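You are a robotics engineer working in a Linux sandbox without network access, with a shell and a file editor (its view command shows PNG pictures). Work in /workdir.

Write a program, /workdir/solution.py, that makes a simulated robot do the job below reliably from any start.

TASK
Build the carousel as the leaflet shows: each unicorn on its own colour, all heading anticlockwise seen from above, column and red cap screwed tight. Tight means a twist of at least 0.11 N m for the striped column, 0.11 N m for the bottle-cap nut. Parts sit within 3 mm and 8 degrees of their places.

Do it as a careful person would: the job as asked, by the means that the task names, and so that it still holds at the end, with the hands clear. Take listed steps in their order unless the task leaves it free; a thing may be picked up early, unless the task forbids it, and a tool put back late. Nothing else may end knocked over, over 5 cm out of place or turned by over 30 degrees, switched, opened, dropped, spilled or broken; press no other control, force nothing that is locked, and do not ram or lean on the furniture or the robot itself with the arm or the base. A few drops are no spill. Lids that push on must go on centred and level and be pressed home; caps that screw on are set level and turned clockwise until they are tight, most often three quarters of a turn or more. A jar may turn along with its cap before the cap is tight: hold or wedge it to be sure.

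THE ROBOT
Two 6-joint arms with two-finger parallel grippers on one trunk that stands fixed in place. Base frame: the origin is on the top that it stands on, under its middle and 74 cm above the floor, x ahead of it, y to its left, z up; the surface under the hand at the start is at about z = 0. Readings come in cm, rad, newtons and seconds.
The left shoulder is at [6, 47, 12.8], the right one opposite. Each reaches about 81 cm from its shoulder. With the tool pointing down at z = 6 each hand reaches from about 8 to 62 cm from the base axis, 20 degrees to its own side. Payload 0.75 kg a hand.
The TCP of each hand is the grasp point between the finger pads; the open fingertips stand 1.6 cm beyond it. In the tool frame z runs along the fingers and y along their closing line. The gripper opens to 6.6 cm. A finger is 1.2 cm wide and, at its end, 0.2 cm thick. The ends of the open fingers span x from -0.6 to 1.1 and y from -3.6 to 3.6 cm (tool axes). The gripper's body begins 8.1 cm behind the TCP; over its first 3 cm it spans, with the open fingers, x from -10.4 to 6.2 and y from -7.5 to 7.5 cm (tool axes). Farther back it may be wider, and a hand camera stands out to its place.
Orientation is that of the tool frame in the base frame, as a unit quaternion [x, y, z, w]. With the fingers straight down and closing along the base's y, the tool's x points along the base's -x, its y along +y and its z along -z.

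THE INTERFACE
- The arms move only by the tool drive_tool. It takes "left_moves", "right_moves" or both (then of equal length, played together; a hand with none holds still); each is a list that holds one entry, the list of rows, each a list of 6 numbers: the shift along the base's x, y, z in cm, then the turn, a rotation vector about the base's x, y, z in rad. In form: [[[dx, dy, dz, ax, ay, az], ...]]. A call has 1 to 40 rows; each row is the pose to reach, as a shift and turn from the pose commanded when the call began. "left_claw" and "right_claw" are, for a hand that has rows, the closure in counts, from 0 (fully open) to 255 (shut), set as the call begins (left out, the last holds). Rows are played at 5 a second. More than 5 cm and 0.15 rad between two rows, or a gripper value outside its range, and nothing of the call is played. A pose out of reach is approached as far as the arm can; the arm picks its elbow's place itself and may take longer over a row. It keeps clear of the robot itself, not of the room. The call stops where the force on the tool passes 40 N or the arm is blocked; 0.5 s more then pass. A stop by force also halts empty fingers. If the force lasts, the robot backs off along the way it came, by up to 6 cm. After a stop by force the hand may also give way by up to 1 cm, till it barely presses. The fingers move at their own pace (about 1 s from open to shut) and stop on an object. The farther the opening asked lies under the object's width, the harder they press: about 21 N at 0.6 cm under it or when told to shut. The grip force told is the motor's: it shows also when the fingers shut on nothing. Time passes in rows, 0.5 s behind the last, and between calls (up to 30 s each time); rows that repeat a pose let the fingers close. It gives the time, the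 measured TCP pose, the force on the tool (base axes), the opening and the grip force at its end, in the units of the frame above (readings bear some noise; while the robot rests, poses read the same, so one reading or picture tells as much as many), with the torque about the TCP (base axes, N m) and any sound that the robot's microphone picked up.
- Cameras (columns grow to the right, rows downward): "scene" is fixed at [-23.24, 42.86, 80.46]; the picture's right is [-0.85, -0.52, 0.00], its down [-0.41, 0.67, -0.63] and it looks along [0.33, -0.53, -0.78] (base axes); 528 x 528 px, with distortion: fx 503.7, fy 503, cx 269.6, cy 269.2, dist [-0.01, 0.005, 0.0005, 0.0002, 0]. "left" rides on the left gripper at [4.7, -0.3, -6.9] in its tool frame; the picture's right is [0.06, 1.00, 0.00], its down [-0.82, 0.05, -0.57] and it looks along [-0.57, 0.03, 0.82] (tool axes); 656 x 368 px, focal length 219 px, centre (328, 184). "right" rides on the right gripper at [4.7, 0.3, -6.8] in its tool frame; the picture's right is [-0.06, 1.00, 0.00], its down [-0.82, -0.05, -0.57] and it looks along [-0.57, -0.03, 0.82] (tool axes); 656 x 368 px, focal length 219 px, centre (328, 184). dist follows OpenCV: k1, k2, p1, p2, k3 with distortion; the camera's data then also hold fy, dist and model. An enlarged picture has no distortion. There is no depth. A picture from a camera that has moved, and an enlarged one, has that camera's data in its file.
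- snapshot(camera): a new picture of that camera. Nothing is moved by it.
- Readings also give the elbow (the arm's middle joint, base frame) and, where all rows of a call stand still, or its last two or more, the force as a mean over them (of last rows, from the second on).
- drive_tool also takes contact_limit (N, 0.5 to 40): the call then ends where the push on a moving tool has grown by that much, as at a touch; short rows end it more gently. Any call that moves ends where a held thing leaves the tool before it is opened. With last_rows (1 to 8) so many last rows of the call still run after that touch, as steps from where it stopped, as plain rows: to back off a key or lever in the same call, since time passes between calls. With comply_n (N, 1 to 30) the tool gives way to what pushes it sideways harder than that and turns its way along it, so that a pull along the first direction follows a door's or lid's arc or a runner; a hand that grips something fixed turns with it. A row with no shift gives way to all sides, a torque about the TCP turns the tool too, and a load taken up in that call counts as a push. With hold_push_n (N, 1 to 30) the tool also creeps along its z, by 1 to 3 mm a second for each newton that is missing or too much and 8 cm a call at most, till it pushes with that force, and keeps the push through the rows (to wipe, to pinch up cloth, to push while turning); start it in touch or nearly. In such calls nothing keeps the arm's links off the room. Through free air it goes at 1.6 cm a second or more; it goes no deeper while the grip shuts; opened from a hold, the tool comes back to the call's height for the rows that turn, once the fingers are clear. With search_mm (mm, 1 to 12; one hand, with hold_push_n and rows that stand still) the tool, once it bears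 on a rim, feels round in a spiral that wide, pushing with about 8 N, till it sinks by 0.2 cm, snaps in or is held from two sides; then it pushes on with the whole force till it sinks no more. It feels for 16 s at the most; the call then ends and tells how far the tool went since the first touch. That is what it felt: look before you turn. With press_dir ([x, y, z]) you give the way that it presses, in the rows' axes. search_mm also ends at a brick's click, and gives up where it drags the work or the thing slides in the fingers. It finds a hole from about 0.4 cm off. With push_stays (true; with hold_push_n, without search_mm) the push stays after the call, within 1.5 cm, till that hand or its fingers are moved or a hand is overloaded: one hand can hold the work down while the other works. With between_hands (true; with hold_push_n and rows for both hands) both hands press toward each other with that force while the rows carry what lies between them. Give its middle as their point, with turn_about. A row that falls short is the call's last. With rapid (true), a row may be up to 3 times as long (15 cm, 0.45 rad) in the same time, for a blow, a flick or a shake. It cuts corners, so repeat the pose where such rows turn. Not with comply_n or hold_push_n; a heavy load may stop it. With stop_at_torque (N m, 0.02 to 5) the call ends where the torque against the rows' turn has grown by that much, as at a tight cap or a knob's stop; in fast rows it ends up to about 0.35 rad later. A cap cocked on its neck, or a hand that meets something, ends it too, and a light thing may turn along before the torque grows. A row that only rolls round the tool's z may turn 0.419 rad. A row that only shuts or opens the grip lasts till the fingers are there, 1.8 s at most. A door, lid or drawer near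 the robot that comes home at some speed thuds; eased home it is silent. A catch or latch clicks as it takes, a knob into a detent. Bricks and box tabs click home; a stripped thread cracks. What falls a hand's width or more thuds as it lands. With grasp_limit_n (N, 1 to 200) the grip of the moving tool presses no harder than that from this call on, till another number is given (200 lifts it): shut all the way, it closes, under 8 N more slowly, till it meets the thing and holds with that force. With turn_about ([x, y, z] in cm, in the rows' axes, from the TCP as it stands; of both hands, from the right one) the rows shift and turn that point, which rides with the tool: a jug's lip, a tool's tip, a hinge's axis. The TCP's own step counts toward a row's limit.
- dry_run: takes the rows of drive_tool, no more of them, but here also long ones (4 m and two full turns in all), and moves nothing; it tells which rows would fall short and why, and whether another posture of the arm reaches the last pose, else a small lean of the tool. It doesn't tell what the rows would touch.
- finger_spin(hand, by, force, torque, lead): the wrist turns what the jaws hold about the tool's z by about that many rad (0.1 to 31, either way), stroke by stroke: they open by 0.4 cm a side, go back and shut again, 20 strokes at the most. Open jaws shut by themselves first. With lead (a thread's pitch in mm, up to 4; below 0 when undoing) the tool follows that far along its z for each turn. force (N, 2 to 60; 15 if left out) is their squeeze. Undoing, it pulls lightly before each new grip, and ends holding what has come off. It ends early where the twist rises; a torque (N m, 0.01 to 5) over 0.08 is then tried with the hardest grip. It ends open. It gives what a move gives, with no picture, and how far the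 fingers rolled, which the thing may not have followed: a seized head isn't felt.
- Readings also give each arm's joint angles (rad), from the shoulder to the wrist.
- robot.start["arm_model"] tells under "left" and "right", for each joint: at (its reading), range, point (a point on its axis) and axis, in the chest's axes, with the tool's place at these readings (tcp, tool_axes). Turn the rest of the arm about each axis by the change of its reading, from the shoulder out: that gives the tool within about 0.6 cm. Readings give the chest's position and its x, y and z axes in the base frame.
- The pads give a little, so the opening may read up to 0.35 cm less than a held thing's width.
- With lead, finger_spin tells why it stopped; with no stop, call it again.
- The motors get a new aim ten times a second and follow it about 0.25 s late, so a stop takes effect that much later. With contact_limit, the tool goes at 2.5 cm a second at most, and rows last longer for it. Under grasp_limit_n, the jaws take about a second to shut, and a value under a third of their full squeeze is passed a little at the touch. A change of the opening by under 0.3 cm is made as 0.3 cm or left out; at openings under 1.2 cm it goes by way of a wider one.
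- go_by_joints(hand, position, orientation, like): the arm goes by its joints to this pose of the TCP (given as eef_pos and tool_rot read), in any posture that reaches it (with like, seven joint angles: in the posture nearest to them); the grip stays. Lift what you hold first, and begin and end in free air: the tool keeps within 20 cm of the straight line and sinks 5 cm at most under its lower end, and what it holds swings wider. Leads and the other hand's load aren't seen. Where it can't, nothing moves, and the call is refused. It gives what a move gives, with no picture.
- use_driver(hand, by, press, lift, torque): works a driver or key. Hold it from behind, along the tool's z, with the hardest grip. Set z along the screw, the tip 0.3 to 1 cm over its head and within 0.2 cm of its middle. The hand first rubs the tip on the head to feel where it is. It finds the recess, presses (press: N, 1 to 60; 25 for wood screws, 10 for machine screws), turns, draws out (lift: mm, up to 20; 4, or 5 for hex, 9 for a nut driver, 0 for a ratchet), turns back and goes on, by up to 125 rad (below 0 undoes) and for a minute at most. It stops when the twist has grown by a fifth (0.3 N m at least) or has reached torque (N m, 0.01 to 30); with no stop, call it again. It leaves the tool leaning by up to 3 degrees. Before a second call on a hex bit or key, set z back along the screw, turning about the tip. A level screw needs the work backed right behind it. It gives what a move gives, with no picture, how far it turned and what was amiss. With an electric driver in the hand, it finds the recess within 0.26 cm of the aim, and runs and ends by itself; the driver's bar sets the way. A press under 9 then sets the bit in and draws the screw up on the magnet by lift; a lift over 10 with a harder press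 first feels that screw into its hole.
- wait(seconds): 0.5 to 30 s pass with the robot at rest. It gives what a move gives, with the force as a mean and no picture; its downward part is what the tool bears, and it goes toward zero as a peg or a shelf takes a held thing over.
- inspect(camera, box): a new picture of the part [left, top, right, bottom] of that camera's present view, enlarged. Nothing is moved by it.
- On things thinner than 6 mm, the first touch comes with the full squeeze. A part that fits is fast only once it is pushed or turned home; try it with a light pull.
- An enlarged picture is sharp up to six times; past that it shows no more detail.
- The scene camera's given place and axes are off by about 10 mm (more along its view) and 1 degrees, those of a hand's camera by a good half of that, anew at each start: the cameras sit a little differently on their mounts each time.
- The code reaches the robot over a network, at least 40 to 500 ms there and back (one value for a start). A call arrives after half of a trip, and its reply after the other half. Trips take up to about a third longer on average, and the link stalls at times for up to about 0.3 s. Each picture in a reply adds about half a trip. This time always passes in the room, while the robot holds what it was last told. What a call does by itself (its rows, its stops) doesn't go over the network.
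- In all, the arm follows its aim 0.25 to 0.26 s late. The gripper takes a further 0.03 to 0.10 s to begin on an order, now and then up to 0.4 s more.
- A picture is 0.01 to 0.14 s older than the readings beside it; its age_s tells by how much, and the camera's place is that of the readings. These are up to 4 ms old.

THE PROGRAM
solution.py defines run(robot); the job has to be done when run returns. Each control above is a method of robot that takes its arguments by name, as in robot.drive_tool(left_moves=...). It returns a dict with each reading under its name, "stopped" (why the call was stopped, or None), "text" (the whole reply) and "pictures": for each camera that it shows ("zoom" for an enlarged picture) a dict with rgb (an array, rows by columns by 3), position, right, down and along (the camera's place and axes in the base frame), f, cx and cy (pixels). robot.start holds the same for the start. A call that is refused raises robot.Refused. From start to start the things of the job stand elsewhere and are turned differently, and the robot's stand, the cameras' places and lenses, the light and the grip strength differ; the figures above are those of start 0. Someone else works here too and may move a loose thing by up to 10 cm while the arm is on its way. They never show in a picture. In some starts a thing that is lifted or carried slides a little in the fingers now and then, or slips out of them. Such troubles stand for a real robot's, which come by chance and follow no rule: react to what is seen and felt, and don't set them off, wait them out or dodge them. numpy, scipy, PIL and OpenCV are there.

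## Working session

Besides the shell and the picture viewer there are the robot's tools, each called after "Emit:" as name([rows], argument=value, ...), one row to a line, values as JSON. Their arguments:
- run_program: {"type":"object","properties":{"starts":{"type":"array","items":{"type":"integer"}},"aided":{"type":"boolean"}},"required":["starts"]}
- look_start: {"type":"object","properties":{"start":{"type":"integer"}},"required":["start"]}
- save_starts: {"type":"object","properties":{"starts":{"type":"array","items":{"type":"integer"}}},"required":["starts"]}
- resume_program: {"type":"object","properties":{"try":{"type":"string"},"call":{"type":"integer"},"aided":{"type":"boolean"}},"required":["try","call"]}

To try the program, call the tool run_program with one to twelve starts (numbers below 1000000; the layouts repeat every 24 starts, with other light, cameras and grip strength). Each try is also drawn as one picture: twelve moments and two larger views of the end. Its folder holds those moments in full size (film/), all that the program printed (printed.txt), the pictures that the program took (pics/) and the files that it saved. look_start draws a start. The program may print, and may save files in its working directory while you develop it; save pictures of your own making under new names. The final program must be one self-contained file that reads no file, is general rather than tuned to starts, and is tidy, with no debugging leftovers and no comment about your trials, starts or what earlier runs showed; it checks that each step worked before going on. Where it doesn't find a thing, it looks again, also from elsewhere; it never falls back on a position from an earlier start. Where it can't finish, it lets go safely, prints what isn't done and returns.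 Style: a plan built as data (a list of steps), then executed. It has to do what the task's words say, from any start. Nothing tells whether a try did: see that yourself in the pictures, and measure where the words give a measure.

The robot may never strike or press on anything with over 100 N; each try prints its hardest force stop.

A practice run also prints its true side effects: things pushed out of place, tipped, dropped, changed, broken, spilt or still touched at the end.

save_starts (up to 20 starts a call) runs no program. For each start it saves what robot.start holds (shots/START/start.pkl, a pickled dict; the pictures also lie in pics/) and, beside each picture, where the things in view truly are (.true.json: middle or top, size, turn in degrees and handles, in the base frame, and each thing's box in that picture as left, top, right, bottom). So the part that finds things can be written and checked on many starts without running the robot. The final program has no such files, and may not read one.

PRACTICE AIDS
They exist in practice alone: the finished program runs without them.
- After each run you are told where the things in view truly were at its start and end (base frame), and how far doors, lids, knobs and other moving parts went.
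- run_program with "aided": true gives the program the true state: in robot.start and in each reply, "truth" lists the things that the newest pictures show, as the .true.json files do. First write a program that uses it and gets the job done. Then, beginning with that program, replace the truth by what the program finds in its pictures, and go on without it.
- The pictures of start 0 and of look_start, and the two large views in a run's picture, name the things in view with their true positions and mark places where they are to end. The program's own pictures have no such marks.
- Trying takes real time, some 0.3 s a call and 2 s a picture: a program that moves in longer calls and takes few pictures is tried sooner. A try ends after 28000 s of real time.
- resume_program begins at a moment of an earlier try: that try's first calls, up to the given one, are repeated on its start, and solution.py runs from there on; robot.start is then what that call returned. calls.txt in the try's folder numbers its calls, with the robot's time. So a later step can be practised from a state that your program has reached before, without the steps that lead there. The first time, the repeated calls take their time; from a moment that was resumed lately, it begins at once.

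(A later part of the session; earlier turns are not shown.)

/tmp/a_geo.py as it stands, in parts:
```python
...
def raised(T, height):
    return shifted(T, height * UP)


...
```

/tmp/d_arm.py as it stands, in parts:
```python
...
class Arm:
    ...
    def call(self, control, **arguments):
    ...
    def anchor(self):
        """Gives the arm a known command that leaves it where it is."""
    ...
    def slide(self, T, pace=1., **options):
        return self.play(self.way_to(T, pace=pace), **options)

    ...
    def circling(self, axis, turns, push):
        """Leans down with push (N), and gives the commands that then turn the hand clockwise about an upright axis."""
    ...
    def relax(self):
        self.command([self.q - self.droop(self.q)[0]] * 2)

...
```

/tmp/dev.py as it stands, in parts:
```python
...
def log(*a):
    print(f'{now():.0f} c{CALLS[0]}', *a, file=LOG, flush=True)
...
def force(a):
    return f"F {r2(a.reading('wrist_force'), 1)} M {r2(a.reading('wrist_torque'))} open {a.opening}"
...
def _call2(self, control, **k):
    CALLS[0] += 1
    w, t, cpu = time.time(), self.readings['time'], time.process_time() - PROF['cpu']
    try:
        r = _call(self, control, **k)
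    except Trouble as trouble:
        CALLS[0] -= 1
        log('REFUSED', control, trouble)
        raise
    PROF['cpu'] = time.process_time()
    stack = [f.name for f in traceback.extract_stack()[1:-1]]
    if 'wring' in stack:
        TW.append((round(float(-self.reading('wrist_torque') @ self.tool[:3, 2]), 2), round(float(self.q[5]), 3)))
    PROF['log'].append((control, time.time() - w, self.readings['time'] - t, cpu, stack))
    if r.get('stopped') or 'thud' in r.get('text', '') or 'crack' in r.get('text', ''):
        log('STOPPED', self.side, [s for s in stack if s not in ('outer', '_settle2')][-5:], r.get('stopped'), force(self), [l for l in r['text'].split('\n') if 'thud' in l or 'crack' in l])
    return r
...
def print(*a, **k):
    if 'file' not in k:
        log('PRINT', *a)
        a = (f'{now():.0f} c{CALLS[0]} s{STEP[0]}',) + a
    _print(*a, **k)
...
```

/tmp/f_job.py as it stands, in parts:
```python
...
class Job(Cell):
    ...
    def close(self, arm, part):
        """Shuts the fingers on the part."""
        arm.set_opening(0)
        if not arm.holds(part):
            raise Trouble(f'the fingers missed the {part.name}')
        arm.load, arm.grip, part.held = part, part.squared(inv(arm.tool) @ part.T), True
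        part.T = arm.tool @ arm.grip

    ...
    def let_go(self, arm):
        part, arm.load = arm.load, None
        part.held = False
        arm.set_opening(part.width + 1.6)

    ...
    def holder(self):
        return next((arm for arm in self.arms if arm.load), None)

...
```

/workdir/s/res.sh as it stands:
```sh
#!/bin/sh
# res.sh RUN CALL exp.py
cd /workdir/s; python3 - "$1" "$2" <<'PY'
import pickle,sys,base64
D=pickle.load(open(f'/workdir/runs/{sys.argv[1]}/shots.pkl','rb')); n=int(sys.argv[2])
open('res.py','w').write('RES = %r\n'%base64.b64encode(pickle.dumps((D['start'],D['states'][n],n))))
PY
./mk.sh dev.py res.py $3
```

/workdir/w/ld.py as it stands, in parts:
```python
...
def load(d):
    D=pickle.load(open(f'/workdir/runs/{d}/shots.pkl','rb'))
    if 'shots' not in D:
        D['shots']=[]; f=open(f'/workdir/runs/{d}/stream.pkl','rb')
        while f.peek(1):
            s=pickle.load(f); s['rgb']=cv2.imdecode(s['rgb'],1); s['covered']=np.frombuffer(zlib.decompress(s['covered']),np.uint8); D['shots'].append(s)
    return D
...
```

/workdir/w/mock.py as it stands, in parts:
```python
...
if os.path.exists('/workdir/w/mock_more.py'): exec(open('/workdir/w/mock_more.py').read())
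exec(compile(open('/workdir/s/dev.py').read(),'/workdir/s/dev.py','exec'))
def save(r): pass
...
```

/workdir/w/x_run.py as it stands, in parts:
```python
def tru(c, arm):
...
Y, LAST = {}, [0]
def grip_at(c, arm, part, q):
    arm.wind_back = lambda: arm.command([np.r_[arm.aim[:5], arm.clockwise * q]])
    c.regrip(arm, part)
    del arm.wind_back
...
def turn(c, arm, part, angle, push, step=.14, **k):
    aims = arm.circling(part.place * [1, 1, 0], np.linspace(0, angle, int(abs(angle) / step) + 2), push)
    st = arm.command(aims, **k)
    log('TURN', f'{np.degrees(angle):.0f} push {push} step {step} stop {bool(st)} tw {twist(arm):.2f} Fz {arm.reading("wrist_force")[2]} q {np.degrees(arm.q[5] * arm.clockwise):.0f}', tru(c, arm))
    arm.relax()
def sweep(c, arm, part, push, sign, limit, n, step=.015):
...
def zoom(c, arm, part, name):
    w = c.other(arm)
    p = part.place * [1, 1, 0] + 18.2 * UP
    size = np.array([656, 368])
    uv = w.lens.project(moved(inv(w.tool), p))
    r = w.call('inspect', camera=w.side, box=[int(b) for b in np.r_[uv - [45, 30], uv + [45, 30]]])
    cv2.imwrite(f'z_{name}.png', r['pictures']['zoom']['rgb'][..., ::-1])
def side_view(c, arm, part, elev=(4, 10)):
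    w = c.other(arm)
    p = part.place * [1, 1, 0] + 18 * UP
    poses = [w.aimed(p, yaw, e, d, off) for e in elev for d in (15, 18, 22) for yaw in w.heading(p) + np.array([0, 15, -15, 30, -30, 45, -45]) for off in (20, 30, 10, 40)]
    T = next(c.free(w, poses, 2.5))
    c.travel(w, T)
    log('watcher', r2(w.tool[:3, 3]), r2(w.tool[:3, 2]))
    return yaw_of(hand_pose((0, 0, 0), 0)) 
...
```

Emit:
resume_program(try="065_start141", call=350, aided=true)

```text
start 141: the program ran to its end; ended at 944 s after 246 calls; force stops 0; side effects: uc cap is still touched; picture: runs/071_start141/film.png
truly, at the start (base frame, cm): carousel base middle [16.5, -3.1, 3.8], turned -113.0 degrees; wooden spacer middle [2.5, 20.0, 1.3], turned 81.0 degrees; carousel deck middle [2.4, -27.2, 1.6], turned -158.0 degrees; pink carousel unicorn middle [9.8, 27.9, 4.2], turned -99.0 degrees; yellow carousel unicorn middle [3.8, 28.9, 4.2], turned -99.0 degrees; green carousel unicorn middle [15.7, 27.0, 4.2], turned -99.0 degrees; blue carousel unicorn middle [8.4, 19.0, 4.2], turned -99.0 degrees; purple carousel unicorn middle [14.3, 18.1, 4.2], turned -99.0 degrees; striped canopy middle [23.5, -34.3, 2.8], turned -98.0 degrees; striped column middle [22.3, 16.9, 6.8], turned 81.0 degrees; bottle-cap nut middle [22.1, 28.0, 1.3], turned 106.0 degrees; carousel leaflet middle [43.3, -10.8, 13.3], turned -90.0 degrees; rider board middle [13.6, 22.8, 1.1], turned -99.0 degrees; canopy board middle [12.1, -25.6, 0.3], turned -96.0 degrees
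truly, at the end (base frame, cm): carousel base middle [16.1, -1.7, 3.8], turned -111.0 degrees; carousel deck middle [16.1, -1.7, 5.4], turned -177.0 degrees; pink carousel unicorn middle [9.7, 28.1, 4.2], turned -99.0 degrees; yellow carousel unicorn middle [3.7, 29.0, 4.2], turned -98.0 degrees; green carousel unicorn middle [15.6, 27.2, 4.2], turned -99.0 degrees; blue carousel unicorn middle [8.3, 19.2, 4.2], turned -98.0 degrees; purple carousel unicorn middle [14.3, 18.3, 4.2], turned -98.0 degrees; striped canopy middle [16.1, -1.7, 15.6], turned -80.0 degrees; striped column middle [16.1, -1.7, 12.7], turned 83.0 degrees; bottle-cap nut middle [16.1, -1.7, 18.7], turned -100.0 degrees; canopy board middle [12.1, -25.6, 0.3], turned -96.0 degrees; carousel leaflet middle [43.3, -10.8, 13.3], turned -90.0 degrees; rider board middle [13.5, 23.0, 1.1], turned -98.0 degrees
944 c596 s8 wall 628 peak MB 130
```

```bash
cd /workdir; cut -c1-400 runs/071_start141/log.txt | grep -v 'settle\|refit\|relax\|register' | tail -24
```

```text
708 c409 check_seat cap 1x[#17 sh 0.96 sup 63 d [-0.01, -0.02, 0.03] [1.2, -1.3, 0.0]] [16.24, -2.29, 18.37] yaw -58.6 tilt [0.1, 0.2] TRUE [16.4, -2.3, 19.1] 46.0 0 base TRUE [16.4, -2.3, 3.8] -112.0 0
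732 c421 take left cap grip [0.23, -0.0, 2.03] [0.0, 0.0, -1.0] F [4.0, -18.7, 7.6] M [0.32, 0.0, 0.04] open 2.92
732 c422 nut 46 [16.4, -2.3, 19.1] nopy -70 lumn 89 base -112 [16.4, -2.3, 3.8]
743 c426 spin False -2.77 push 15.00
743 c427 nut 87 [16.3, -2.2, 19.0] nopy -70 lumn 89 base -112 [16.4, -2.3, 3.8]
755 c433 regrip [16.44, -2.41, 18.55] yaw -0.0 tilt [-0.1, 0.0] TRUE [16.4, -2.3, 19.0] 87.0 0
770 c437 spin False -2.78 push 15.00
770 c438 nut 128 [16.4, -2.3, 18.9] nopy -70 lumn 89 base -112 [16.4, -2.3, 3.8]
784 c445 regrip [16.48, -2.46, 18.47] yaw 0.0 tilt [0.0, -0.0] TRUE [16.4, -2.3, 18.9] 128.0 0
798 c449 spin False -2.77 push 15.00
798 c450 nut 171 [16.3, -2.2, 18.8] nopy -69 lumn 90 base -111 [16.3, -2.1, 3.9]
809 c456 regrip [16.33, -2.18, 18.31] yaw 0.0 tilt [0.1, -0.0] TRUE [16.3, -2.1, 18.8] 171.0 0
809 c456 == near the seat
820 c468 SW push 15 x3.4 .10 .03 .08 .03 .12 .07 .04 .07 .06 .08 Fz 8.6 q -126 nut 136 [16.3, -2.0, 18.8] nopy -69 lumn 90 base -111 [16.3, -2.0, 3.8]
832 c481 SW push 15 x3.4 .07 .08 .10 .09 .06 .01 .10 .05 .06 .03 Fz 18.0 q -94 nut 103 [16.3, -2.0, 18.8] nopy -69 lumn 90 base -111 [16.3, -2.0, 3.8]
845 c494 SW push 15 x3.4 .08 .05 .06 .03 .06 .08 .08 .05 .04 .03 Fz 17.7 q -60 nut 69 [16.3, -2.0, 18.7] nopy -69 lumn 90 base -111 [16.3, -2.0, 3.8]
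857 c507 SW push 15 x3.4 .06 .04 .05 .07 .05 .09 .10 .05 .07 .05 Fz 18.3 q -27 nut 34 [16.2, -2.0, 18.7] nopy -69 lumn 90 base -111 [16.3, -2.0, 3.8]
870 c520 SW push 15 x3.4 .09 .02 .02 .07 .06 .05 .06 .05 .10 .03 Fz 25.4 q 7 nut 0 [16.2, -2.0, 18.7] nopy -72 lumn 87 base -111 [16.2, -2.0, 3.8]
883 c533 SW push 15 x3.4 .05 .06 .09 .07 .04 .09 .05 .08 .08 .04 Fz 25.5 q 40 nut -34 [16.2, -1.9, 18.7] nopy -72 lumn 87 base -111 [16.2, -1.9, 3.8]
895 c546 SW push 15 x3.4 .07 .02 .09 .06 .02 .07 .04 .03 .04 .06 Fz 21.0 q 73 nut -70 [16.2, -1.9, 18.7] nopy -72 lumn 87 base -111 [16.2, -1.9, 3.8]
908 c559 SW push 15 x3.4 .04 .06 .06 .08 .05 .07 .04 .06 .06 .08 Fz 19.1 q 106 nut -104 [16.2, -1.8, 18.7] nopy -74 lumn 85 base -111 [16.2, -1.8, 3.8]
920 c572 SW push 15 x3.4 .06 .08 .07 .08 .06 .06 .08 .02 .07 .54 Fz 17.8 q 138 nut -134 [16.2, -1.8, 18.7] nopy -78 lumn 83 base -111 [16.2, -1.8, 3.8]
943 c595 SW push 15 x-1.7 -.06 -.04 -.02 -.04 -.00 -.04 -.02 -.04 -.04 -.09 -.06 -.00 -.07 -.06 -.08 -.07 -.09 -.05 -.06 -.03 Fz 6.0 q 103 nut -100 [16.2, -1.8, 18.7] nopy -80 lumn 83 base -111 [16.2, -1.8, 3.8]
944 c596 PRINT wall 628 peak MB 130
```

```bash
cd /workdir/w; cat > x_e4.py <<'E'
def experiment(c):
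    part, arm = c.cap, c.holder()
    turn(c, arm, part, 1.2, 4)
    for k in range(8):
        sweep(c, arm, part, 4, 1, .3, 5, .06)
        if LAST[0] > .3:
            break
    sweep(c, arm, part, 15, -1, .5, 10, .03)
E
cat x_lib.py x_e4.py > x_run.py; cd ../s; ./res.sh 071_start141 456 ../w/x_run.py
```

```text
(no output)
```

Emit:
resume_program(try="071_start141", call=456, aided=true)

```text
start 141: the program ran to its end; ended at 888 s after 81 calls; force stops 0; side effects: uc cap is still touched; picture: runs/072_start141/film.png
truly, at the start (base frame, cm): carousel base middle [16.5, -3.1, 3.8], turned -113.0 degrees; wooden spacer middle [2.5, 20.0, 1.3], turned 81.0 degrees; carousel deck middle [2.4, -27.2, 1.6], turned -158.0 degrees; pink carousel unicorn middle [9.8, 27.9, 4.2], turned -99.0 degrees; yellow carousel unicorn middle [3.8, 28.9, 4.2], turned -99.0 degrees; green carousel unicorn middle [15.7, 27.0, 4.2], turned -99.0 degrees; blue carousel unicorn middle [8.4, 19.0, 4.2], turned -99.0 degrees; purple carousel unicorn middle [14.3, 18.1, 4.2], turned -99.0 degrees; striped canopy middle [23.5, -34.3, 2.8], turned -98.0 degrees; striped column middle [22.3, 16.9, 6.8], turned 81.0 degrees; bottle-cap nut middle [22.1, 28.0, 1.3], turned 106.0 degrees; carousel leaflet middle [43.3, -10.8, 13.3], turned -90.0 degrees; rider board middle [13.6, 22.8, 1.1], turned -99.0 degrees; canopy board middle [12.1, -25.6, 0.3], turned -96.0 degrees
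truly, at the end (base frame, cm): carousel base middle [16.0, -1.8, 4.0], turned -113.0 degrees; carousel deck middle [16.0, -1.9, 5.6], turned -179.0 degrees; pink carousel unicorn middle [9.7, 28.1, 4.2], turned -99.0 degrees; yellow carousel unicorn middle [3.7, 29.0, 4.2], turned -98.0 degrees; green carousel unicorn middle [15.6, 27.2, 4.2], turned -99.0 degrees; blue carousel unicorn middle [8.3, 19.2, 4.2], turned -98.0 degrees; purple carousel unicorn middle [14.3, 18.3, 4.2], turned -98.0 degrees; striped canopy middle [16.0, -1.9, 15.8], turned -76.0 degrees; striped column middle [16.0, -1.9, 12.9], turned 85.0 degrees; bottle-cap nut middle [16.0, -1.9, 18.9], turned -17.0 degrees; canopy board middle [12.1, -25.6, 0.3], turned -96.0 degrees; carousel leaflet middle [43.3, -10.8, 13.3], turned -90.0 degrees; rider board middle [13.5, 23.0, 1.1], turned -98.0 degrees
888 c537 s8 wall 178 peak MB 110
```

```bash
cd /workdir; cut -c1-400 runs/072_start141/log.txt | grep -v 'settle\|refit\|relax\|register' | tail -24
```

```text
815 c459 TURN 69 push 4 step 0.14 stop False tw 0.03 Fz -4.4 q -92 nut 101 [16.3, -2.2, 18.8] nopy -70 lumn 88 base -112 [16.3, -2.1, 3.9]
822 c467 SW push 4 x3.4 .09 .07 .03 .07 .06 Fz -4.8 q -76 nut 85 [16.2, -2.0, 18.8] nopy -70 lumn 88 base -112 [16.2, -2.0, 3.8]
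830 c475 SW push 4 x3.4 .09 .07 .03 .06 .06 Fz 0.0 q -60 nut 69 [16.2, -2.0, 18.8] nopy -70 lumn 88 base -112 [16.2, -2.0, 3.8]
837 c483 SW push 4 x3.4 .07 -.03 .09 .07 .08 Fz 5.3 q -44 nut 52 [16.2, -2.0, 18.7] nopy -70 lumn 89 base -112 [16.2, -2.0, 3.8]
844 c491 SW push 4 x3.4 .11 .07 .24 .02 .01 Fz 14.6 q -28 nut 36 [16.1, -2.0, 18.7] nopy -73 lumn 86 base -113 [16.2, -2.0, 3.8]
852 c499 SW push 4 x3.4 .08 .05 .06 .10 .02 Fz 16.8 q -12 nut 19 [16.1, -2.1, 18.7] nopy -73 lumn 86 base -113 [16.1, -2.1, 3.8]
859 c507 SW push 4 x3.4 .11 .19 .05 .04 .07 Fz 11.9 q 3 nut 3 [16.1, -2.0, 18.7] nopy -72 lumn 87 base -112 [16.2, -2.0, 3.8]
867 c515 SW push 4 x3.4 .28 .21 .01 .07 .03 Fz 15.6 q 19 nut -14 [16.0, -2.0, 18.7] nopy -78 lumn 81 base -113 [16.1, -2.0, 3.8]
874 c523 SW push 4 x3.4 .05 .04 .04 .05 .04 Fz 8.0 q 35 nut -32 [16.1, -2.1, 18.7] nopy -78 lumn 82 base -113 [16.1, -2.1, 3.8]
886 c536 SW push 15 x-1.7 -.07 -.09 -.02 -.03 -.04 -.07 .00 -.08 -.10 .03 Fz 7.3 q 18 nut -17 [16.0, -2.0, 18.7] nopy -77 lumn 85 base -113 [16.0, -2.0, 3.8]
888 c537 PRINT wall 178 peak MB 110
```

```bash
cd /workdir/runs; for s in 132 134 138 139 140 141; do grep " W cap" 065_start$s/log.txt | sed -E 's/.*nut (\S+) z(\S+) .*/\1:\2/; s/\.0:18\./:/' | tr '\n' ' '; echo; done; grep -h "nut .*\[1[78]\.[0-9], 19" 066_start141/log.txt | cut -c1-140; cat 072_start141/printed.txt; grep -rhoi "sound[^']*\|heard[^']*" */log.txt | sort | uniq -c | sort -rn | head
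```

```text
106:7 107:7 108:7 108:7 109:7 112:7 113:7 116:7 117:7 118:7 119:7 120:7 121:7 122:7 123:7 124:7 124:7 125:7 127:7 127:7 129:7 131:7 133:7 136:7 138:7 140:7 142:7 145:7 147:7 149:7 152:7 154:7 157:7 160:7 163:7 165:7 168:7 170:7 170:7 
-83:7 -82:7 -82:7 -81:7 -80:7 -79:7 -79:7 -78:7 -77:7 -76:7 -76:7 -75:7 -74:7 -73:7 -72:7 -72:7 -71:7 -70:7 -70:7 -70:7 -68:7 -66:7 -65:7 -63:7 -61:7 -59:7 -57:7 -55:7 -53:7 -51:7 -48:7 -45:7 -43:7 -41:7 -39:7 -37:7 -35:7 -33:7 -33:7 
-101:7 -101:7 -101:7 -100:7 -99:7 -98:7 -98:7 -97:7 -96:7 -95:7 -95:7 -94:7 -93:7 -92:7 -91:7 -91:7 -89:7 -89:7 -88:7 -87:7 -86:7 -84:7 -82:7 -79:7 -77:7 -75:7 -73:7 -70:7 -68:7 -66:7 -63:7 -61:7 -59:7 -57:7 -55:7 -53:7 -50:7 -48:7 -48:7 
-98:7 -97:7 -96:7 -95:7 -94:7 -94:7 -93:7 -92:7 -91:7 -90:7 -89:7 -88:7 -87:7 -86:7 -85:7 -84:7 -83:7 -82:7 -81:7 -81:7 -79:7 -77:7 -74:7 -72:7 -65:7 -63:7 -60:7 -58:7 -55:7 -53:7 -50:7 -48:7 -46:7 -44:7 -42:7 -40:7 -37:7 -35:7 -35:7 
-164:7 -163:7 -162:7 -162:7 -161:7 -160:7 -159:7 -158:7 -154:7 -153:7 -152:7 -151:7 -150:7 -149:7 -148:7 -146:7 -145:7 -144:7 -142:7 -141:7 -140:7 -138:7 -135:7 -133:7 -131:7 -128:7 -126:7 -124:7 -122:7 -120:7 -119:7 -116:7 -114:7 -111:7 -109:7 -107:7 -104:7 -103:7 -103:7 
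-117:7 -117:7 -116:7 -115:7 -114:7 -113:7 -113:7 -112:7 -111:7 -108:7 -108:7 -107:7 -106:7 -106:7 -105:7 -104:7 -103:7 -103:7 -101:7 -101:7 -100:7 -98:7 -96:7 -93:7 -91:7 -89:7 -87:7 -85:7 -83:7 -81:7 -78:7 -76:7 -74:7 -71:7 -69:7 -67:7 -65:7 -62:7 -62:7 
726 c421 nut 77 t0 [16.4, -2.3, 19.1] [18.4, 19.9] nopy -70 t0 [16.3, -2.4, 15.6] [13.2, 18.0] lumn 89 t0 [16.4, -2.3, 12.7] [6.5, 18.9]
739 c427 nut 119 t0 [16.3, -2.2, 19.0] [18.3, 19.8] nopy -69 t0 [16.3, -2.3, 15.7] [13.2, 18.1] col -
763 c439 nut 162 t0 [16.3, -2.3, 18.9] [18.2, 19.6] nopy -70 t0 [16.3, -2.4, 15.6] [13.2, 18.0] col -
785 c450 nut -158 t0 [16.3, -2.4, 18.8] [18.1, 19.5] nopy -70 t0 [16.2, -2.4, 15.6] [13.2, 18.0] col -
810 c462 nut -94 t0 [16.5, -2.2, 18.8] [18.0, 19.5] nopy -83 t0 [16.4, -2.2, 15.7] [13.2, 18.1] col -
822 c471 nut -94 t0 [16.5, -2.2, 18.7] [18.0, 19.5] nopy -83 t0 [16.4, -2.1, 15.6] [13.2, 18.0] col -
834 c485     nut -100 t0 [16.5, -2.1, 18.7] [18.0, 19.4] nopy -84 t0 [16.4, -2.1, 15.6] [13.2, 18.0] col -
836 c488    relaxed 9.5 nut -100 t0 [16.5, -2.1, 18.8] [18.0, 19.5] nopy -84 t0 [16.4, -2.1, 15.6] [13.2, 18.1] col -
848 c502     nut -91 t0 [16.5, -2.1, 18.7] [18.0, 19.4] nopy -84 t0 [16.4, -2.0, 15.6] [13.2, 18.0] col -
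849 c505    relaxed 0.5 nut -91 t0 [16.5, -2.1, 18.7] [18.0, 19.5] nopy -84 t0 [16.4, -2.0, 15.6] [13.2, 18.0] col -
890 c547     nut -94 t0 [16.4, -1.9, 18.7] [18.0, 19.4] nopy -74 t0 [16.3, -2.0, 15.6] [13.2, 18.0] col -
892 c550    relaxed 33.8 nut -94 t0 [16.4, -2.0, 18.7] [18.0, 19.5] nopy -74 t0 [16.3, -2.0, 15.6] [13.2, 18.0] col -
904 c564     nut -85 t0 [16.4, -1.9, 18.7] [18.0, 19.4] nopy -74 t0 [16.3, -2.0, 15.6] [13.2, 18.0] col -
906 c567    relaxed 24.8 nut -85 t0 [16.4, -1.9, 18.7] [18.0, 19.4] nopy -74 t0 [16.3, -2.0, 15.6] [13.2, 18.0] col -
946 c609     nut -118 t0 [16.5, -1.7, 18.8] [18.0, 19.5] nopy -106 t0 [16.4, -1.7, 15.7] [13.2, 18.1] col -
948 c612    relaxed 58.5 nut -118 t0 [16.5, -1.7, 18.8] [18.0, 19.5] nopy -107 t0 [16.4, -1.7, 15.7] [13.2, 18.1] col -
960 c626     nut -109 t0 [16.6, -1.8, 18.7] [18.0, 19.5] nopy -97 t0 [16.5, -1.7, 15.6] [13.2, 18.0] col -
962 c629    relaxed 49.6 nut -109 t0 [16.6, -1.7, 18.7] [18.0, 19.5] nopy -97 t0 [16.5, -1.7, 15.6] [13.2, 18.0] col -
1002 c671     nut -142 t0 [16.8, -1.7, 19.2] [18.4, 19.9] nopy -131 t0 [16.7, -1.7, 16.1] [13.6, 18.5] col -
1023 c695 nut -133 t0 [17.1, -1.7, 18.7] [18.0, 19.5] nopy -122 t0 [17.1, -1.7, 15.6] [13.2, 18.0] col -
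888 c537 s8 wall 178 peak MB 110
      1 heard: thud
```

```bash
cd /workdir/w; python - <<'E'
s=open('/workdir/s/dev.py').read()
s=s.replace("""if r.get('stopped') or 'thud' in r.get('text', '') or 'crack' in r.get('text', ''):""","""if r.get('stopped') or 'heard' in r.get('text', ''):""").replace("""if 'thud' in l or 'crack' in l]""","""if 'heard' in l]""")
open('/workdir/s/dev.py','w').write(s)
E
cat > x_e5.py <<'E'
def experiment(c):
    part, arm = c.cap, c.holder()
    part.hold = (0, 1, .5)
    grip_at(c, arm, part, 0)
    log(tru(c, arm), arm.grip[:3, 3])
    c.let_go(arm)
    for k in range(4):
        r = arm.call('finger_spin', hand=arm.side, by=2.5, force=15, torque=.15, lead=1.25)
        log([l for l in r['text'].split('\n') if not l.startswith(('left_', 'right_', 'chest', 'time'))], force(arm))
        log(tru(c, arm))
    arm.aim = arm.q; arm.anchor()
    c.close(arm, part)
    part.hold = (.3, 1, .95)
    grip_at(c, arm, part, 0)
    log(tru(c, arm))
    sweep(c, arm, part, 15, -1, .5, 15, .03)
E
cat x_lib.py x_e5.py > x_run.py; cd ../s; grep -n "def grasp" -A12 c_parts.py | head -40; ./res.sh 071_start141 456 ../w/x_run.py
```

```text
63:    def grasp(self, yaw, pitch=0):
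64-        """A tool pose, in the part's frame, for taking it."""
65-        x, z, height = self.hold
66-        return hand_pose(height * UP, yaw, pitch) @ pose((-x, 0, -z))
67-
68:    def grasps(self):
69-        return [self.grasp(yaw, pitch) for pitch in self.pitches for yaw in range(0, 360, 8)]
70-
71-    def clearance(self, grasp):
72-        """How far above this grasp the fingertips clear the part."""
73-        return max(self.skin[:, 2].max() - grasp[2, 3] + TIP, 2.5)
74-
75-    def upright(self, T):
76-        """The upright pose in which the part is held at the same point as in T."""
77-        return yawed(yaw_of(T), moved(T, self.hold[2] * UP) - self.hold[2] * UP)
78-
79-    def squared(self, grip):
80-        """The pose in the tool frame that the shutting fingers push the part into."""
--
257:    def grasps(self):
258-        return [self.grasp(yaw, pitch) for yaw in (0, 180) for pitch in (-27, 27)]
259-
260-    def prods(self):
261-        """Tool poses, in its frame, at which the shut fingers touch its horn from the front."""
262-        return [hand_pose((2.8, 0, 7.1), yaw) @ pose((-.4, 0, -.4)) for yaw in (90, 270, 70, 110, 250, 290)]
263-
264-    def off_rim(self, X):
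265-        cell = X[..., ::2] * 40 + [250, 100]
266-        within = cell.clip(0, 499)
267-        return self.outside[within[..., 1].astype(int), within[..., 0].astype(int)] + norm(cell - within) / 40
268-
269-    def distance(self, X):
```

```bash
cd /workdir/w; sed -i 's/part.hold = (0, 1, .5)/part.hold = (0.1, 1, .95)/' x_e5.py; cat x_lib.py x_e5.py > x_run.py; cd ../s; ./res.sh 071_start141 456 ../w/x_run.py
```

```text
(no output)
```

Emit:
resume_program(try="071_start141", call=456, aided=true)

```text
start 141: the program ran to its end; ended at 892 s after 16 calls; force stops 0; side effects: none; picture: runs/073_start141/film.png
truly, at the start (base frame, cm): carousel base middle [16.5, -3.1, 3.8], turned -113.0 degrees; wooden spacer middle [2.5, 20.0, 1.3], turned 81.0 degrees; carousel deck middle [2.4, -27.2, 1.6], turned -158.0 degrees; pink carousel unicorn middle [9.8, 27.9, 4.2], turned -99.0 degrees; yellow carousel unicorn middle [3.8, 28.9, 4.2], turned -99.0 degrees; green carousel unicorn middle [15.7, 27.0, 4.2], turned -99.0 degrees; blue carousel unicorn middle [8.4, 19.0, 4.2], turned -99.0 degrees; purple carousel unicorn middle [14.3, 18.1, 4.2], turned -99.0 degrees; striped canopy middle [23.5, -34.3, 2.8], turned -98.0 degrees; striped column middle [22.3, 16.9, 6.8], turned 81.0 degrees; bottle-cap nut middle [22.1, 28.0, 1.3], turned 106.0 degrees; carousel leaflet middle [43.3, -10.8, 13.3], turned -90.0 degrees; rider board middle [13.6, 22.8, 1.1], turned -99.0 degrees; canopy board middle [12.1, -25.6, 0.3], turned -96.0 degrees
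truly, at the end (base frame, cm): carousel base middle [16.1, -1.6, 3.8], turned -173.0 degrees; carousel deck middle [16.1, -1.6, 5.4], turned 120.0 degrees; pink carousel unicorn middle [9.7, 28.1, 4.2], turned -99.0 degrees; yellow carousel unicorn middle [3.7, 29.0, 4.2], turned -98.0 degrees; green carousel unicorn middle [15.6, 27.2, 4.2], turned -99.0 degrees; blue carousel unicorn middle [8.3, 19.2, 4.2], turned -98.0 degrees; purple carousel unicorn middle [14.3, 18.3, 4.2], turned -98.0 degrees; striped canopy middle [16.0, -1.6, 15.6], turned -134.0 degrees; striped column middle [16.1, -1.6, 12.7], turned 25.0 degrees; bottle-cap nut middle [16.1, -1.6, 18.7], turned -29.0 degrees; canopy board middle [12.1, -25.6, 0.3], turned -96.0 degrees; carousel leaflet middle [43.3, -10.8, 13.3], turned -90.0 degrees; rider board middle [13.5, 23.0, 1.1], turned -98.0 degrees
892 c472 s8 n.py", line 2099, in run
    experiment(c)
    ~~~~~~~~~~^^^
  File "solution.py", line 2179, in experiment
    c.close(arm, part)
    ~~~~~~~^^^^^^^^^^^
  File "solution.py", line 1546, in close
    raise Trouble(f'the fingers missed the {part.name}')
<run_path>.Trouble: the fingers missed the cap

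892 c472 s8 wall 80 peak MB 117
```

```bash
cd /workdir; cut -c1-600 runs/073_start141/log.txt | grep -v 'settle\|refit\|relax\|register' | tail -24
```

```text
892 c470 ['fingers rolled: 0.0', 'strokes: 0', 'stopped: the jaws are shut, and hold nothing'] F [-1.9, 9.5, -7.0] M [-0.26, -0.09, -0.01] open 0.0
892 c471 nut -29 [16.1, -1.6, 18.7] nopy -134 lumn 25 base -173 [16.1, -1.6, 3.8]
892 c472 Traceback (most recent call last):
  File "solution.py", line 2099, in run
    experiment(c)
    ~~~~~~~~~~^^^
  File "solution.py", line 2179, in experiment
    c.close(arm, part)
    ~~~~~~~^^^^^^^^^^^
  File "solution.py", line 1546, in close
    raise Trouble(f'the fingers missed the {part.name}')
<run_path>.Trouble: the fingers missed the cap

892 c472 PRINT n.py", line 2099, in run
    experiment(c)
    ~~~~~~~~~~^^^
  File "solution.py", line 2179, in experiment
    c.close(arm, part)
    ~~~~~~~^^^^^^^^^^^
  File "solution.py", line 1546, in close
    raise Trouble(f'the fingers missed the {part.name}')
<run_path>.Trouble: the fingers missed the cap

892 c472 PRINT wall 80 peak MB 117
```

```bash
cd /workdir; cut -c1-500 runs/073_start141/log.txt | head -18
```

```text
815 c459 refit cap 1x[#0 sh 0.96 sup 66 d [-0.03, 0.45, 0.02] [0.2, -0.1, 0.0]]
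816 c460 settle n1 [-0.01, 0.04, -0.15] [0.1, 0.1, -0.0]
818 c461 regrip [16.32, -1.73, 18.33] yaw 0.0 tilt [0.1, 0.0] TRUE [16.3, -2.1, 18.8] 170.0 0
818 c462 nut 170 [16.3, -2.1, 18.8] nopy -70 lumn 89 base -112 [16.3, -2.1, 3.8] [ 0.04454196 -0.          1.76197978]
828 c464 ['fingers rolled: 2.496', 'strokes: 2'] F [0.5, -0.8, -2.3] M [-0.06, -0.08, 0.03] open 4.54
828 c465 nut 28 [16.0, -1.8, 18.8] nopy -114 lumn 45 base -156 [16.0, -1.8, 3.8]
884 c466 STOPPED left ['_run_code', '<module>', 'run', 'experiment'] the force on the tool changed by as much as was asked; the commanded pose is now the measured one F [-3.2, 17.1, -12.8] M [-0.27, -0.06, 0.03] open 6.57 []
884 c466 ['stopped: the force on the tool changed by as much as was asked; the commanded pose is now the measured one', 'fingers rolled: 1.152', 'strokes: 3'] F [-3.2, 17.1, -12.8] M [-0.27, -0.06, 0.03] open 6.57
884 c467 nut -29 [16.1, -1.6, 18.7] nopy -134 lumn 25 base -173 [16.1, -1.6, 3.8]
889 c468 STOPPED left ['_run_code', '<module>', 'run', 'experiment'] the jaws are shut, and hold nothing F [-2.4, 12.4, -8.3] M [-0.21, -0.08, -0.02] open 0.0 []
889 c468 ['fingers rolled: 0.0', 'strokes: 0', 'stopped: the jaws are shut, and hold nothing'] F [-2.4, 12.4, -8.3] M [-0.21, -0.08, -0.02] open 0.0
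889 c469 nut -29 [16.1, -1.6, 18.7] nopy -134 lumn 25 base -173 [16.1, -1.6, 3.8]
892 c470 STOPPED left ['_run_code', '<module>', 'run', 'experiment'] the jaws are shut, and hold nothing F [-1.9, 9.5, -7.0] M [-0.26, -0.09, -0.01] open 0.0 []
892 c470 ['fingers rolled: 0.0', 'strokes: 0', 'stopped: the jaws are shut, and hold nothing'] F [-1.9, 9.5, -7.0] M [-0.26, -0.09, -0.01] open 0.0
892 c471 nut -29 [16.1, -1.6, 18.7] nopy -134 lumn 25 base -173 [16.1, -1.6, 3.8]
892 c472 Traceback (most recent call last):
  File "solution.py", line 2099, in run
    experiment(c)
```

```bash
cd /workdir/w; cat > x_e6.py <<'E'
def experiment(c):
    part, arm = c.cap, c.holder()
    side_view(c, arm, part)
    for k, a in enumerate((0, 60, 45, 45, 60, 60)):
        if a:
            c.close(arm, part)
            turn(c, arm, part, np.radians(a), 12)
            zoom(c, arm, part, f'{k}h')
        c.let_go(arm)
        zoom(c, arm, part, f'{k}')
        log(k, tru(c, arm))
E
sed -i 's/uv - \[45, 30\], uv + \[45, 30\]/uv - [55, 31], uv + [55, 31]/' x_lib.py; cat x_lib.py x_e6.py > x_run.py; cd ../s; ./res.sh 071_start141 456 ../w/x_run.py
```

```text
(no output)
```

Emit:
resume_program(try="071_start141", call=456, aided=true)

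```text
start 141: the program ran to its end; ended at 863 s after 71 calls; force stops 0; side effects: none; picture: runs/074_start141/film.png
truly, at the start (base frame, cm): carousel base middle [16.5, -3.1, 3.8], turned -113.0 degrees; wooden spacer middle [2.5, 20.0, 1.3], turned 81.0 degrees; carousel deck middle [2.4, -27.2, 1.6], turned -158.0 degrees; pink carousel unicorn middle [9.8, 27.9, 4.2], turned -99.0 degrees; yellow carousel unicorn middle [3.8, 28.9, 4.2], turned -99.0 degrees; green carousel unicorn middle [15.7, 27.0, 4.2], turned -99.0 degrees; blue carousel unicorn middle [8.4, 19.0, 4.2], turned -99.0 degrees; purple carousel unicorn middle [14.3, 18.1, 4.2], turned -99.0 degrees; striped canopy middle [23.5, -34.3, 2.8], turned -98.0 degrees; striped column middle [22.3, 16.9, 6.8], turned 81.0 degrees; bottle-cap nut middle [22.1, 28.0, 1.3], turned 106.0 degrees; carousel leaflet middle [43.3, -10.8, 13.3], turned -90.0 degrees; rider board middle [13.6, 22.8, 1.1], turned -99.0 degrees; canopy board middle [12.1, -25.6, 0.3], turned -96.0 degrees
truly, at the end (base frame, cm): carousel base middle [16.2, -1.9, 3.8], turned -111.0 degrees; carousel deck middle [16.2, -1.9, 5.4], turned -177.0 degrees; pink carousel unicorn middle [9.7, 28.1, 4.2], turned -99.0 degrees; yellow carousel unicorn middle [3.7, 29.0, 4.2], turned -98.0 degrees; green carousel unicorn middle [15.6, 27.2, 4.2], turned -99.0 degrees; blue carousel unicorn middle [8.3, 19.2, 4.2], turned -98.0 degrees; purple carousel unicorn middle [14.3, 18.3, 4.2], turned -98.0 degrees; striped canopy middle [16.2, -2.0, 15.6], turned -70.0 degrees; bottle-cap nut middle [16.2, -1.9, 18.7], turned -96.0 degrees; canopy board middle [12.1, -25.6, 0.3], turned -96.0 degrees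; carousel leaflet middle [43.3, -10.8, 13.3], turned -90.0 degrees; rider board middle [13.5, 23.0, 1.1], turned -98.0 degrees
862 c527 s8 wall 106 peak MB 117
```

```bash
cd /workdir; cut -c1-300 runs/074_start141/log.txt | grep -v 'settle\|refit\|relax\|register' | tail -24; cd runs/074_start141;  python -c "
import cv2,numpy as np
I=[cv2.imread(f'z_{n}.png')[::-1,::-1] for n in range(6)]
cv2.imwrite('/workdir/w/o.png',np.vstack([np.hstack(I[:3]),np.hstack(I[3:])]))"
```

```text
817 c457 watcher [16.53, -7.69, 21.58] [-0.03, 0.91, -0.4]
818 c462 0 nut 170 [16.3, -2.1, 18.8] nopy -70 lumn - base -112 [16.3, -2.1, 3.8]
824 c468 TURN 60 push 12 step 0.14 stop False tw 0.07 Fz 15.6 q -101 nut 110 [16.3, -2.1, 18.8] nopy -70 lumn - base -112 [16.3, -2.1, 3.8]
827 c475 1 nut 111 [16.3, -2.0, 18.8] nopy -70 lumn - base -111 [16.3, -2.0, 3.8]
832 c481 TURN 45 push 12 step 0.14 stop False tw 0.01 Fz 1.5 q -57 nut 66 [16.3, -2.0, 18.7] nopy -70 lumn - base -112 [16.3, -2.0, 3.8]
835 c488 2 nut 66 [16.2, -1.9, 18.8] nopy -69 lumn - base -111 [16.2, -1.9, 3.8]
841 c494 TURN 45 push 12 step 0.14 stop False tw 0.06 Fz 11.2 q -14 nut 22 [16.2, -1.9, 18.7] nopy -71 lumn - base -111 [16.2, -1.9, 3.8]
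844 c501 3 nut 22 [16.2, -1.9, 18.7] nopy -70 lumn - base -111 [16.2, -1.9, 3.8]
850 c507 TURN 60 push 12 step 0.14 stop False tw 0.07 Fz 20.6 q 45 nut -37 [16.2, -1.9, 18.7] nopy -70 lumn - base -111 [16.2, -1.9, 3.8]
853 c514 4 nut -37 [16.2, -1.9, 18.7] nopy -70 lumn - base -111 [16.2, -1.9, 3.8]
859 c520 TURN 60 push 12 step 0.14 stop False tw 0.06 Fz 24.5 q 103 nut -96 [16.2, -1.9, 18.7] nopy -70 lumn - base -111 [16.2, -1.9, 3.8]
862 c527 5 nut -96 [16.2, -1.9, 18.7] nopy -70 lumn - base -111 [16.2, -1.9, 3.8]
862 c527 PRINT wall 106 peak MB 117
```

View /workdir/w/o.png

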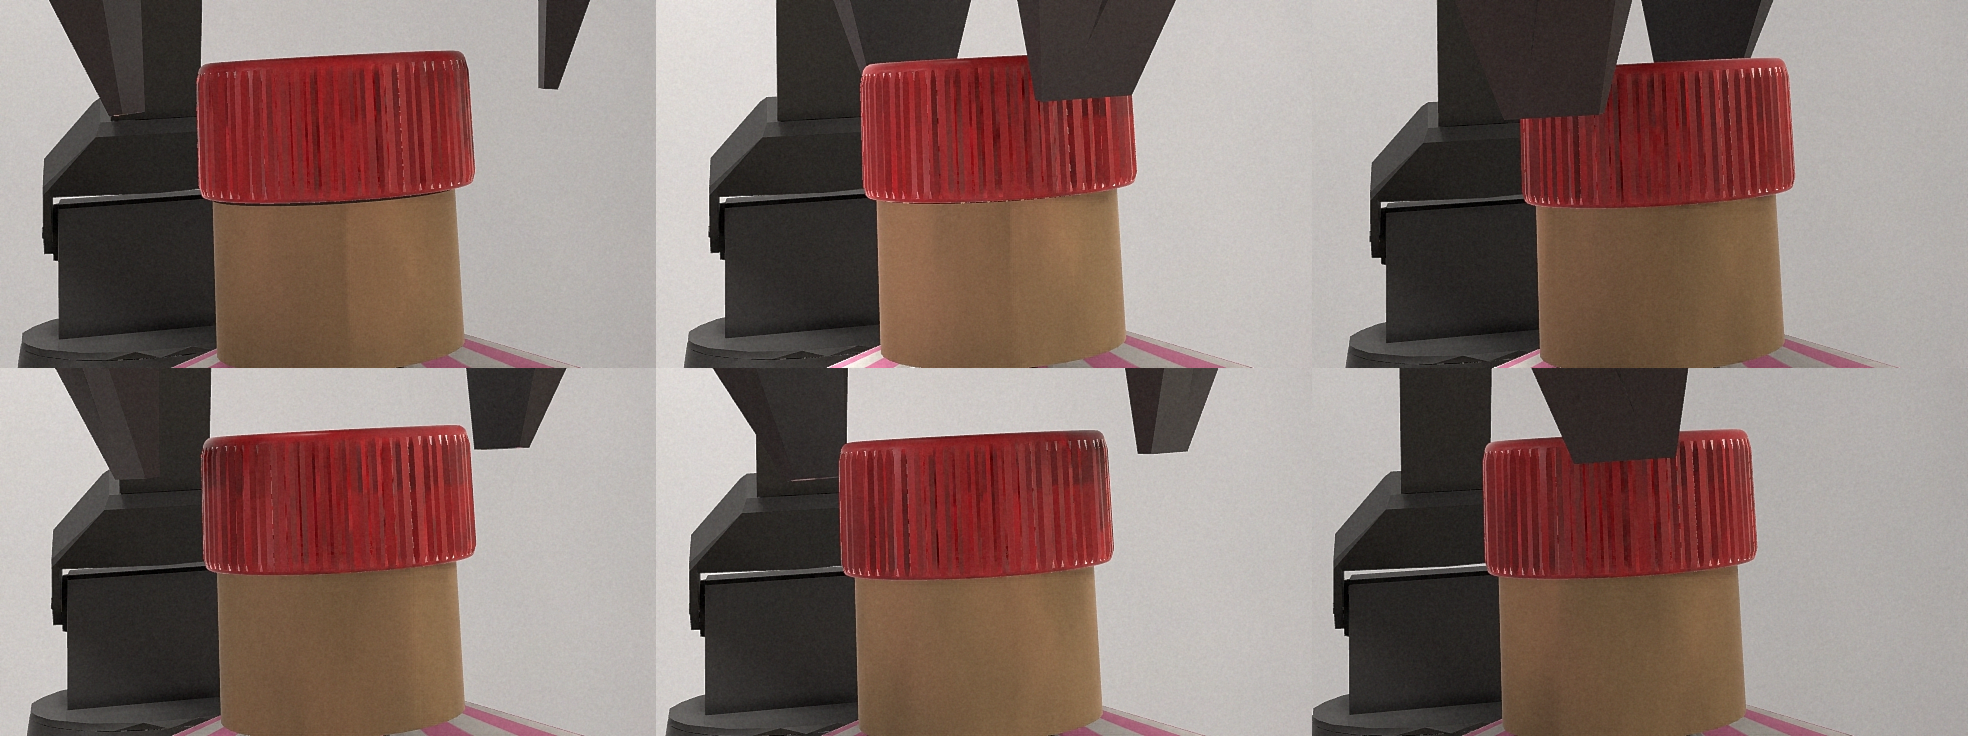

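```bash
cd /workdir/runs/074_start141; python - <<'E'
import cv2,numpy as np
for n in ['0','1h','1','2h','2','3h','3','4h','4','5h','5']:
    I=cv2.imread(f'z_{n}.png')[::-1,::-1].astype(float)
    r=(I[...,2]-I[...,1])/(I[...,2]+I[...,1]+20)
    red=r>.42
    red=cv2.morphologyEx(red.astype(np.uint8),cv2.MORPH_OPEN,np.ones((5,5)))
    xs=np.where(red[150:180].mean(0)>.5)[0]; x0,x1=xs.min(),xs.max(); xm=(x0+x1)//2
    def edge(xa,xb,ya,yb,sig):
        p=sig[ya:yb,xa:xb].mean(1); g=np.abs(np.diff(cv2.GaussianBlur(p[:,None],(1,0),0,sigmaY=1.2)[:,0])); k=g[2:-2].argmax()+2
        return ya+k+.5*(g[k-1]-g[k+1])/(g[k-1]-2*g[k]+g[k+1])
    print(n,x0,x1,x1-x0,'top',[round(edge(xm+d-5,xm+d+5,40,75,r),1) for d in (-100,-50,0,50,100)],'bot',round(edge(xm-10,xm+10,190,225,r),1),
      'hubbot',[round(edge(xm+d-4,xm+d+4,340,368,I[...,0]),1) for d in (-105,105)])
E
```

```text
0 208 448 240 top [np.float64(61.4), np.float64(58.0), np.float64(55.3), np.float64(52.9), np.float64(50.7)] bot 200.4 hubbot [np.float64(362.6), np.float64(358.9)]
1h 217 443 226 top [np.float64(60.7), np.float64(55.3), np.float64(54.1), np.float64(54.2), np.float64(58.4)] bot 199.3 hubbot [np.float64(342.7), np.float64(355.1)]
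1 221 463 242 top [np.float64(60.2), np.float64(57.5), np.float64(56.0), np.float64(71.6), np.float64(68.4)] bot 200.6 hubbot [np.float64(360.8), np.float64(352.3)]
2h 216 430 214 top [np.float64(54.0), np.float64(48.0), np.float64(63.7), np.float64(60.6), np.float64(58.0)] bot 206.2 hubbot [np.float64(350.9), np.float64(361.9)]
2 234 461 227 top [np.float64(53.9), np.float64(69.6), np.float64(61.3), np.float64(59.9), np.float64(57.7)] bot 205.3 hubbot [np.float64(364.2), np.float64(354.7)]
3h 220 458 238 top [np.float64(67.6), np.float64(64.0), np.float64(61.5), np.float64(59.3), np.float64(54.9)] bot 204.6 hubbot [np.float64(363.1), np.float64(352.0)]
3 226 459 233 top [np.float64(66.7), np.float64(63.2), np.float64(61.1), np.float64(58.9), np.float64(56.8)] bot 204.1 hubbot [np.float64(364.0), np.float64(351.8)]
4h 212 439 227 top [np.float64(71.7), np.float64(70.5), np.float64(68.0), np.float64(65.7), np.float64(45.2)] bot 210.8 hubbot [np.float64(364.5), np.float64(356.5)]
4 206 440 234 top [np.float64(71.4), np.float64(68.5), np.float64(66.1), np.float64(63.9), np.float64(62.7)] bot 208.9 hubbot [np.float64(349.7), np.float64(356.4)]
5h 195 429 234 top [np.float64(82.5), np.float64(51.3), np.float64(50.3), np.float64(65.4), np.float64(63.6)] bot 210.1 hubbot [np.float64(344.4), np.float64(355.1)]
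5 196 430 234 top [np.float64(70.7), np.float64(52.8), np.float64(54.8), np.float64(62.2), np.float64(61.1)] bot 207.9 hubbot [np.float64(353.0), np.float64(354.3)]
```

```bash
cd /workdir/runs/074_start141; python - <<'E'
import cv2,numpy as np,glob,json
J=[f for f in sorted(glob.glob('pics/*_zoom.json')) if 'true' not in f][-11:]
for n,j in zip(['0','1h','1','2h','2','3h','3','4h','4','5h','5'],J):
    d=json.load(open(j)); 
    I=cv2.imread(f'z_{n}.png')[::-1,::-1].astype(float)
    cy=367-d['cy']; cx=655-d['cx']
    r=(I[...,2]-I[...,1])/(I[...,2]+I[...,1]+20)
    red=r>.42
    xs=np.where(cv2.GaussianBlur(r,(0,0),3)[150:175].mean(0)>.33)[0]; x0,x1=xs.min(),xs.max(); xm=(x0+x1)//2
    def edge(xa,xb,ya,yb,sig):
        p=sig[ya:yb,xa:xb].mean(1); g=np.abs(np.diff(cv2.GaussianBlur(p[:,None],(1,0),0,sigmaY=1.2)[:,0])); k=g[2:-2].argmax()+2
        return round(float(ya+k+.5*(g[k-1]-g[k+1])/(g[k-1]-2*g[k]+g[k+1])-cy-.045*(cx-xm)),1)
    print(n,round(cx),round(cy),x0,x1,x1-x0,'top',[edge(xm+d-5,xm+d+5,40,80,r) for d in (-100,-50,0,50,100)],'bot',edge(xm-10,xm+10,190,225,r))
E
```

```text
0 363 -179 201 469 268 top [238.8, 235.4, 232.8, 230.4, 228.4] bot 378.5
1h 374 -179 210 471 261 top [235.0, 232.5, 252.8, 227.3, 251.6] bot 376.3
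1 374 -179 208 475 267 top [237.8, 235.1, 233.7, 253.7, 246.0] bot 378.2
2h 380 -173 208 476 268 top [244.4, 217.6, 232.3, 231.1, 228.6] bot 376.7
2 380 -173 213 477 264 top [216.9, 225.2, 233.3, 231.5, 229.3] bot 376.9
3h 374 -173 206 470 264 top [239.2, 235.5, 233.0, 230.8, 226.4] bot 376.1
3 374 -173 208 470 262 top [238.4, 234.9, 232.7, 230.5, 228.5] bot 375.8
4h 357 -167 185 450 265 top [239.0, 236.3, 233.8, 231.5, 215.8] bot 376.6
4 357 -167 186 451 265 top [237.4, 234.2, 231.8, 229.6, 228.2] bot 374.6
5h 345 -167 176 439 263 top [238.9, 241.1, 242.2, 209.4, 229.1] bot 375.8
5 345 -167 176 439 263 top [236.7, 241.2, 209.7, 228.9, 226.8] bot 373.7
```

```bash
cd /workdir/w; cat > x_e7.py <<'E'
def experiment(c):
    part, arm = c.cap, c.holder()
    side_view(c, arm, part)
    log([x for x in arm.call('snapshot', camera='scene')['truth'] if 'nut' in x['name']], list(arm.readings))
    zoom(c, arm, part, '0')
    T = arm.tool
    arm.slide(raised(T, .5), .2)
    log(tru(c, arm), force(arm)); zoom(c, arm, part, '1')
    arm.slide(raised(T, -.05), .2)
    arm.circling(part.place * [1, 1, 0], [0, 0], 20)
    log(tru(c, arm), force(arm)); zoom(c, arm, part, '2')
    arm.relax()
    turn(c, arm, part, np.radians(170), 12)
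    zoom(c, arm, part, '3')
    T = arm.tool
    arm.slide(raised(T, .5), .2)
    log(tru(c, arm), force(arm)); zoom(c, arm, part, '4')
    arm.slide(raised(T, -.05), .2)
    c.let_go(arm); zoom(c, arm, part, '5')
E
cat x_lib.py x_e7.py > x_run.py; cd ../s; ./res.sh 071_start141 456 ../w/x_run.py
```

```text
(no output)
```

Emit:
resume_program(try="071_start141", call=456, aided=true)

```text
start 141: the program ran to its end; ended at 838 s after 30 calls; force stops 0; side effects: none; picture: runs/075_start141/film.png
truly, at the start (base frame, cm): carousel base middle [16.5, -3.1, 3.8], turned -113.0 degrees; wooden spacer middle [2.5, 20.0, 1.3], turned 81.0 degrees; carousel deck middle [2.4, -27.2, 1.6], turned -158.0 degrees; pink carousel unicorn middle [9.8, 27.9, 4.2], turned -99.0 degrees; yellow carousel unicorn middle [3.8, 28.9, 4.2], turned -99.0 degrees; green carousel unicorn middle [15.7, 27.0, 4.2], turned -99.0 degrees; blue carousel unicorn middle [8.4, 19.0, 4.2], turned -99.0 degrees; purple carousel unicorn middle [14.3, 18.1, 4.2], turned -99.0 degrees; striped canopy middle [23.5, -34.3, 2.8], turned -98.0 degrees; striped column middle [22.3, 16.9, 6.8], turned 81.0 degrees; bottle-cap nut middle [22.1, 28.0, 1.3], turned 106.0 degrees; carousel leaflet middle [43.3, -10.8, 13.3], turned -90.0 degrees; rider board middle [13.6, 22.8, 1.1], turned -99.0 degrees; canopy board middle [12.1, -25.6, 0.3], turned -96.0 degrees
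truly, at the end (base frame, cm): carousel base middle [16.1, -1.8, 3.8], turned -112.0 degrees; carousel deck middle [16.1, -1.9, 5.4], turned -179.0 degrees; pink carousel unicorn middle [9.7, 28.1, 4.2], turned -99.0 degrees; yellow carousel unicorn middle [3.7, 29.0, 4.2], turned -98.0 degrees; green carousel unicorn middle [15.6, 27.2, 4.2], turned -99.0 degrees; blue carousel unicorn middle [8.3, 19.2, 4.2], turned -98.0 degrees; purple carousel unicorn middle [14.3, 18.3, 4.2], turned -98.0 degrees; striped canopy middle [16.1, -1.9, 15.6], turned -71.0 degrees; bottle-cap nut middle [16.1, -1.8, 18.7], turned 1.0 degrees; canopy board middle [12.1, -25.6, 0.3], turned -96.0 degrees; carousel leaflet middle [43.3, -10.8, 13.3], turned -90.0 degrees; rider board middle [13.5, 23.0, 1.1], turned -98.0 degrees
837 c486 s8 wall 54 peak MB 117
```

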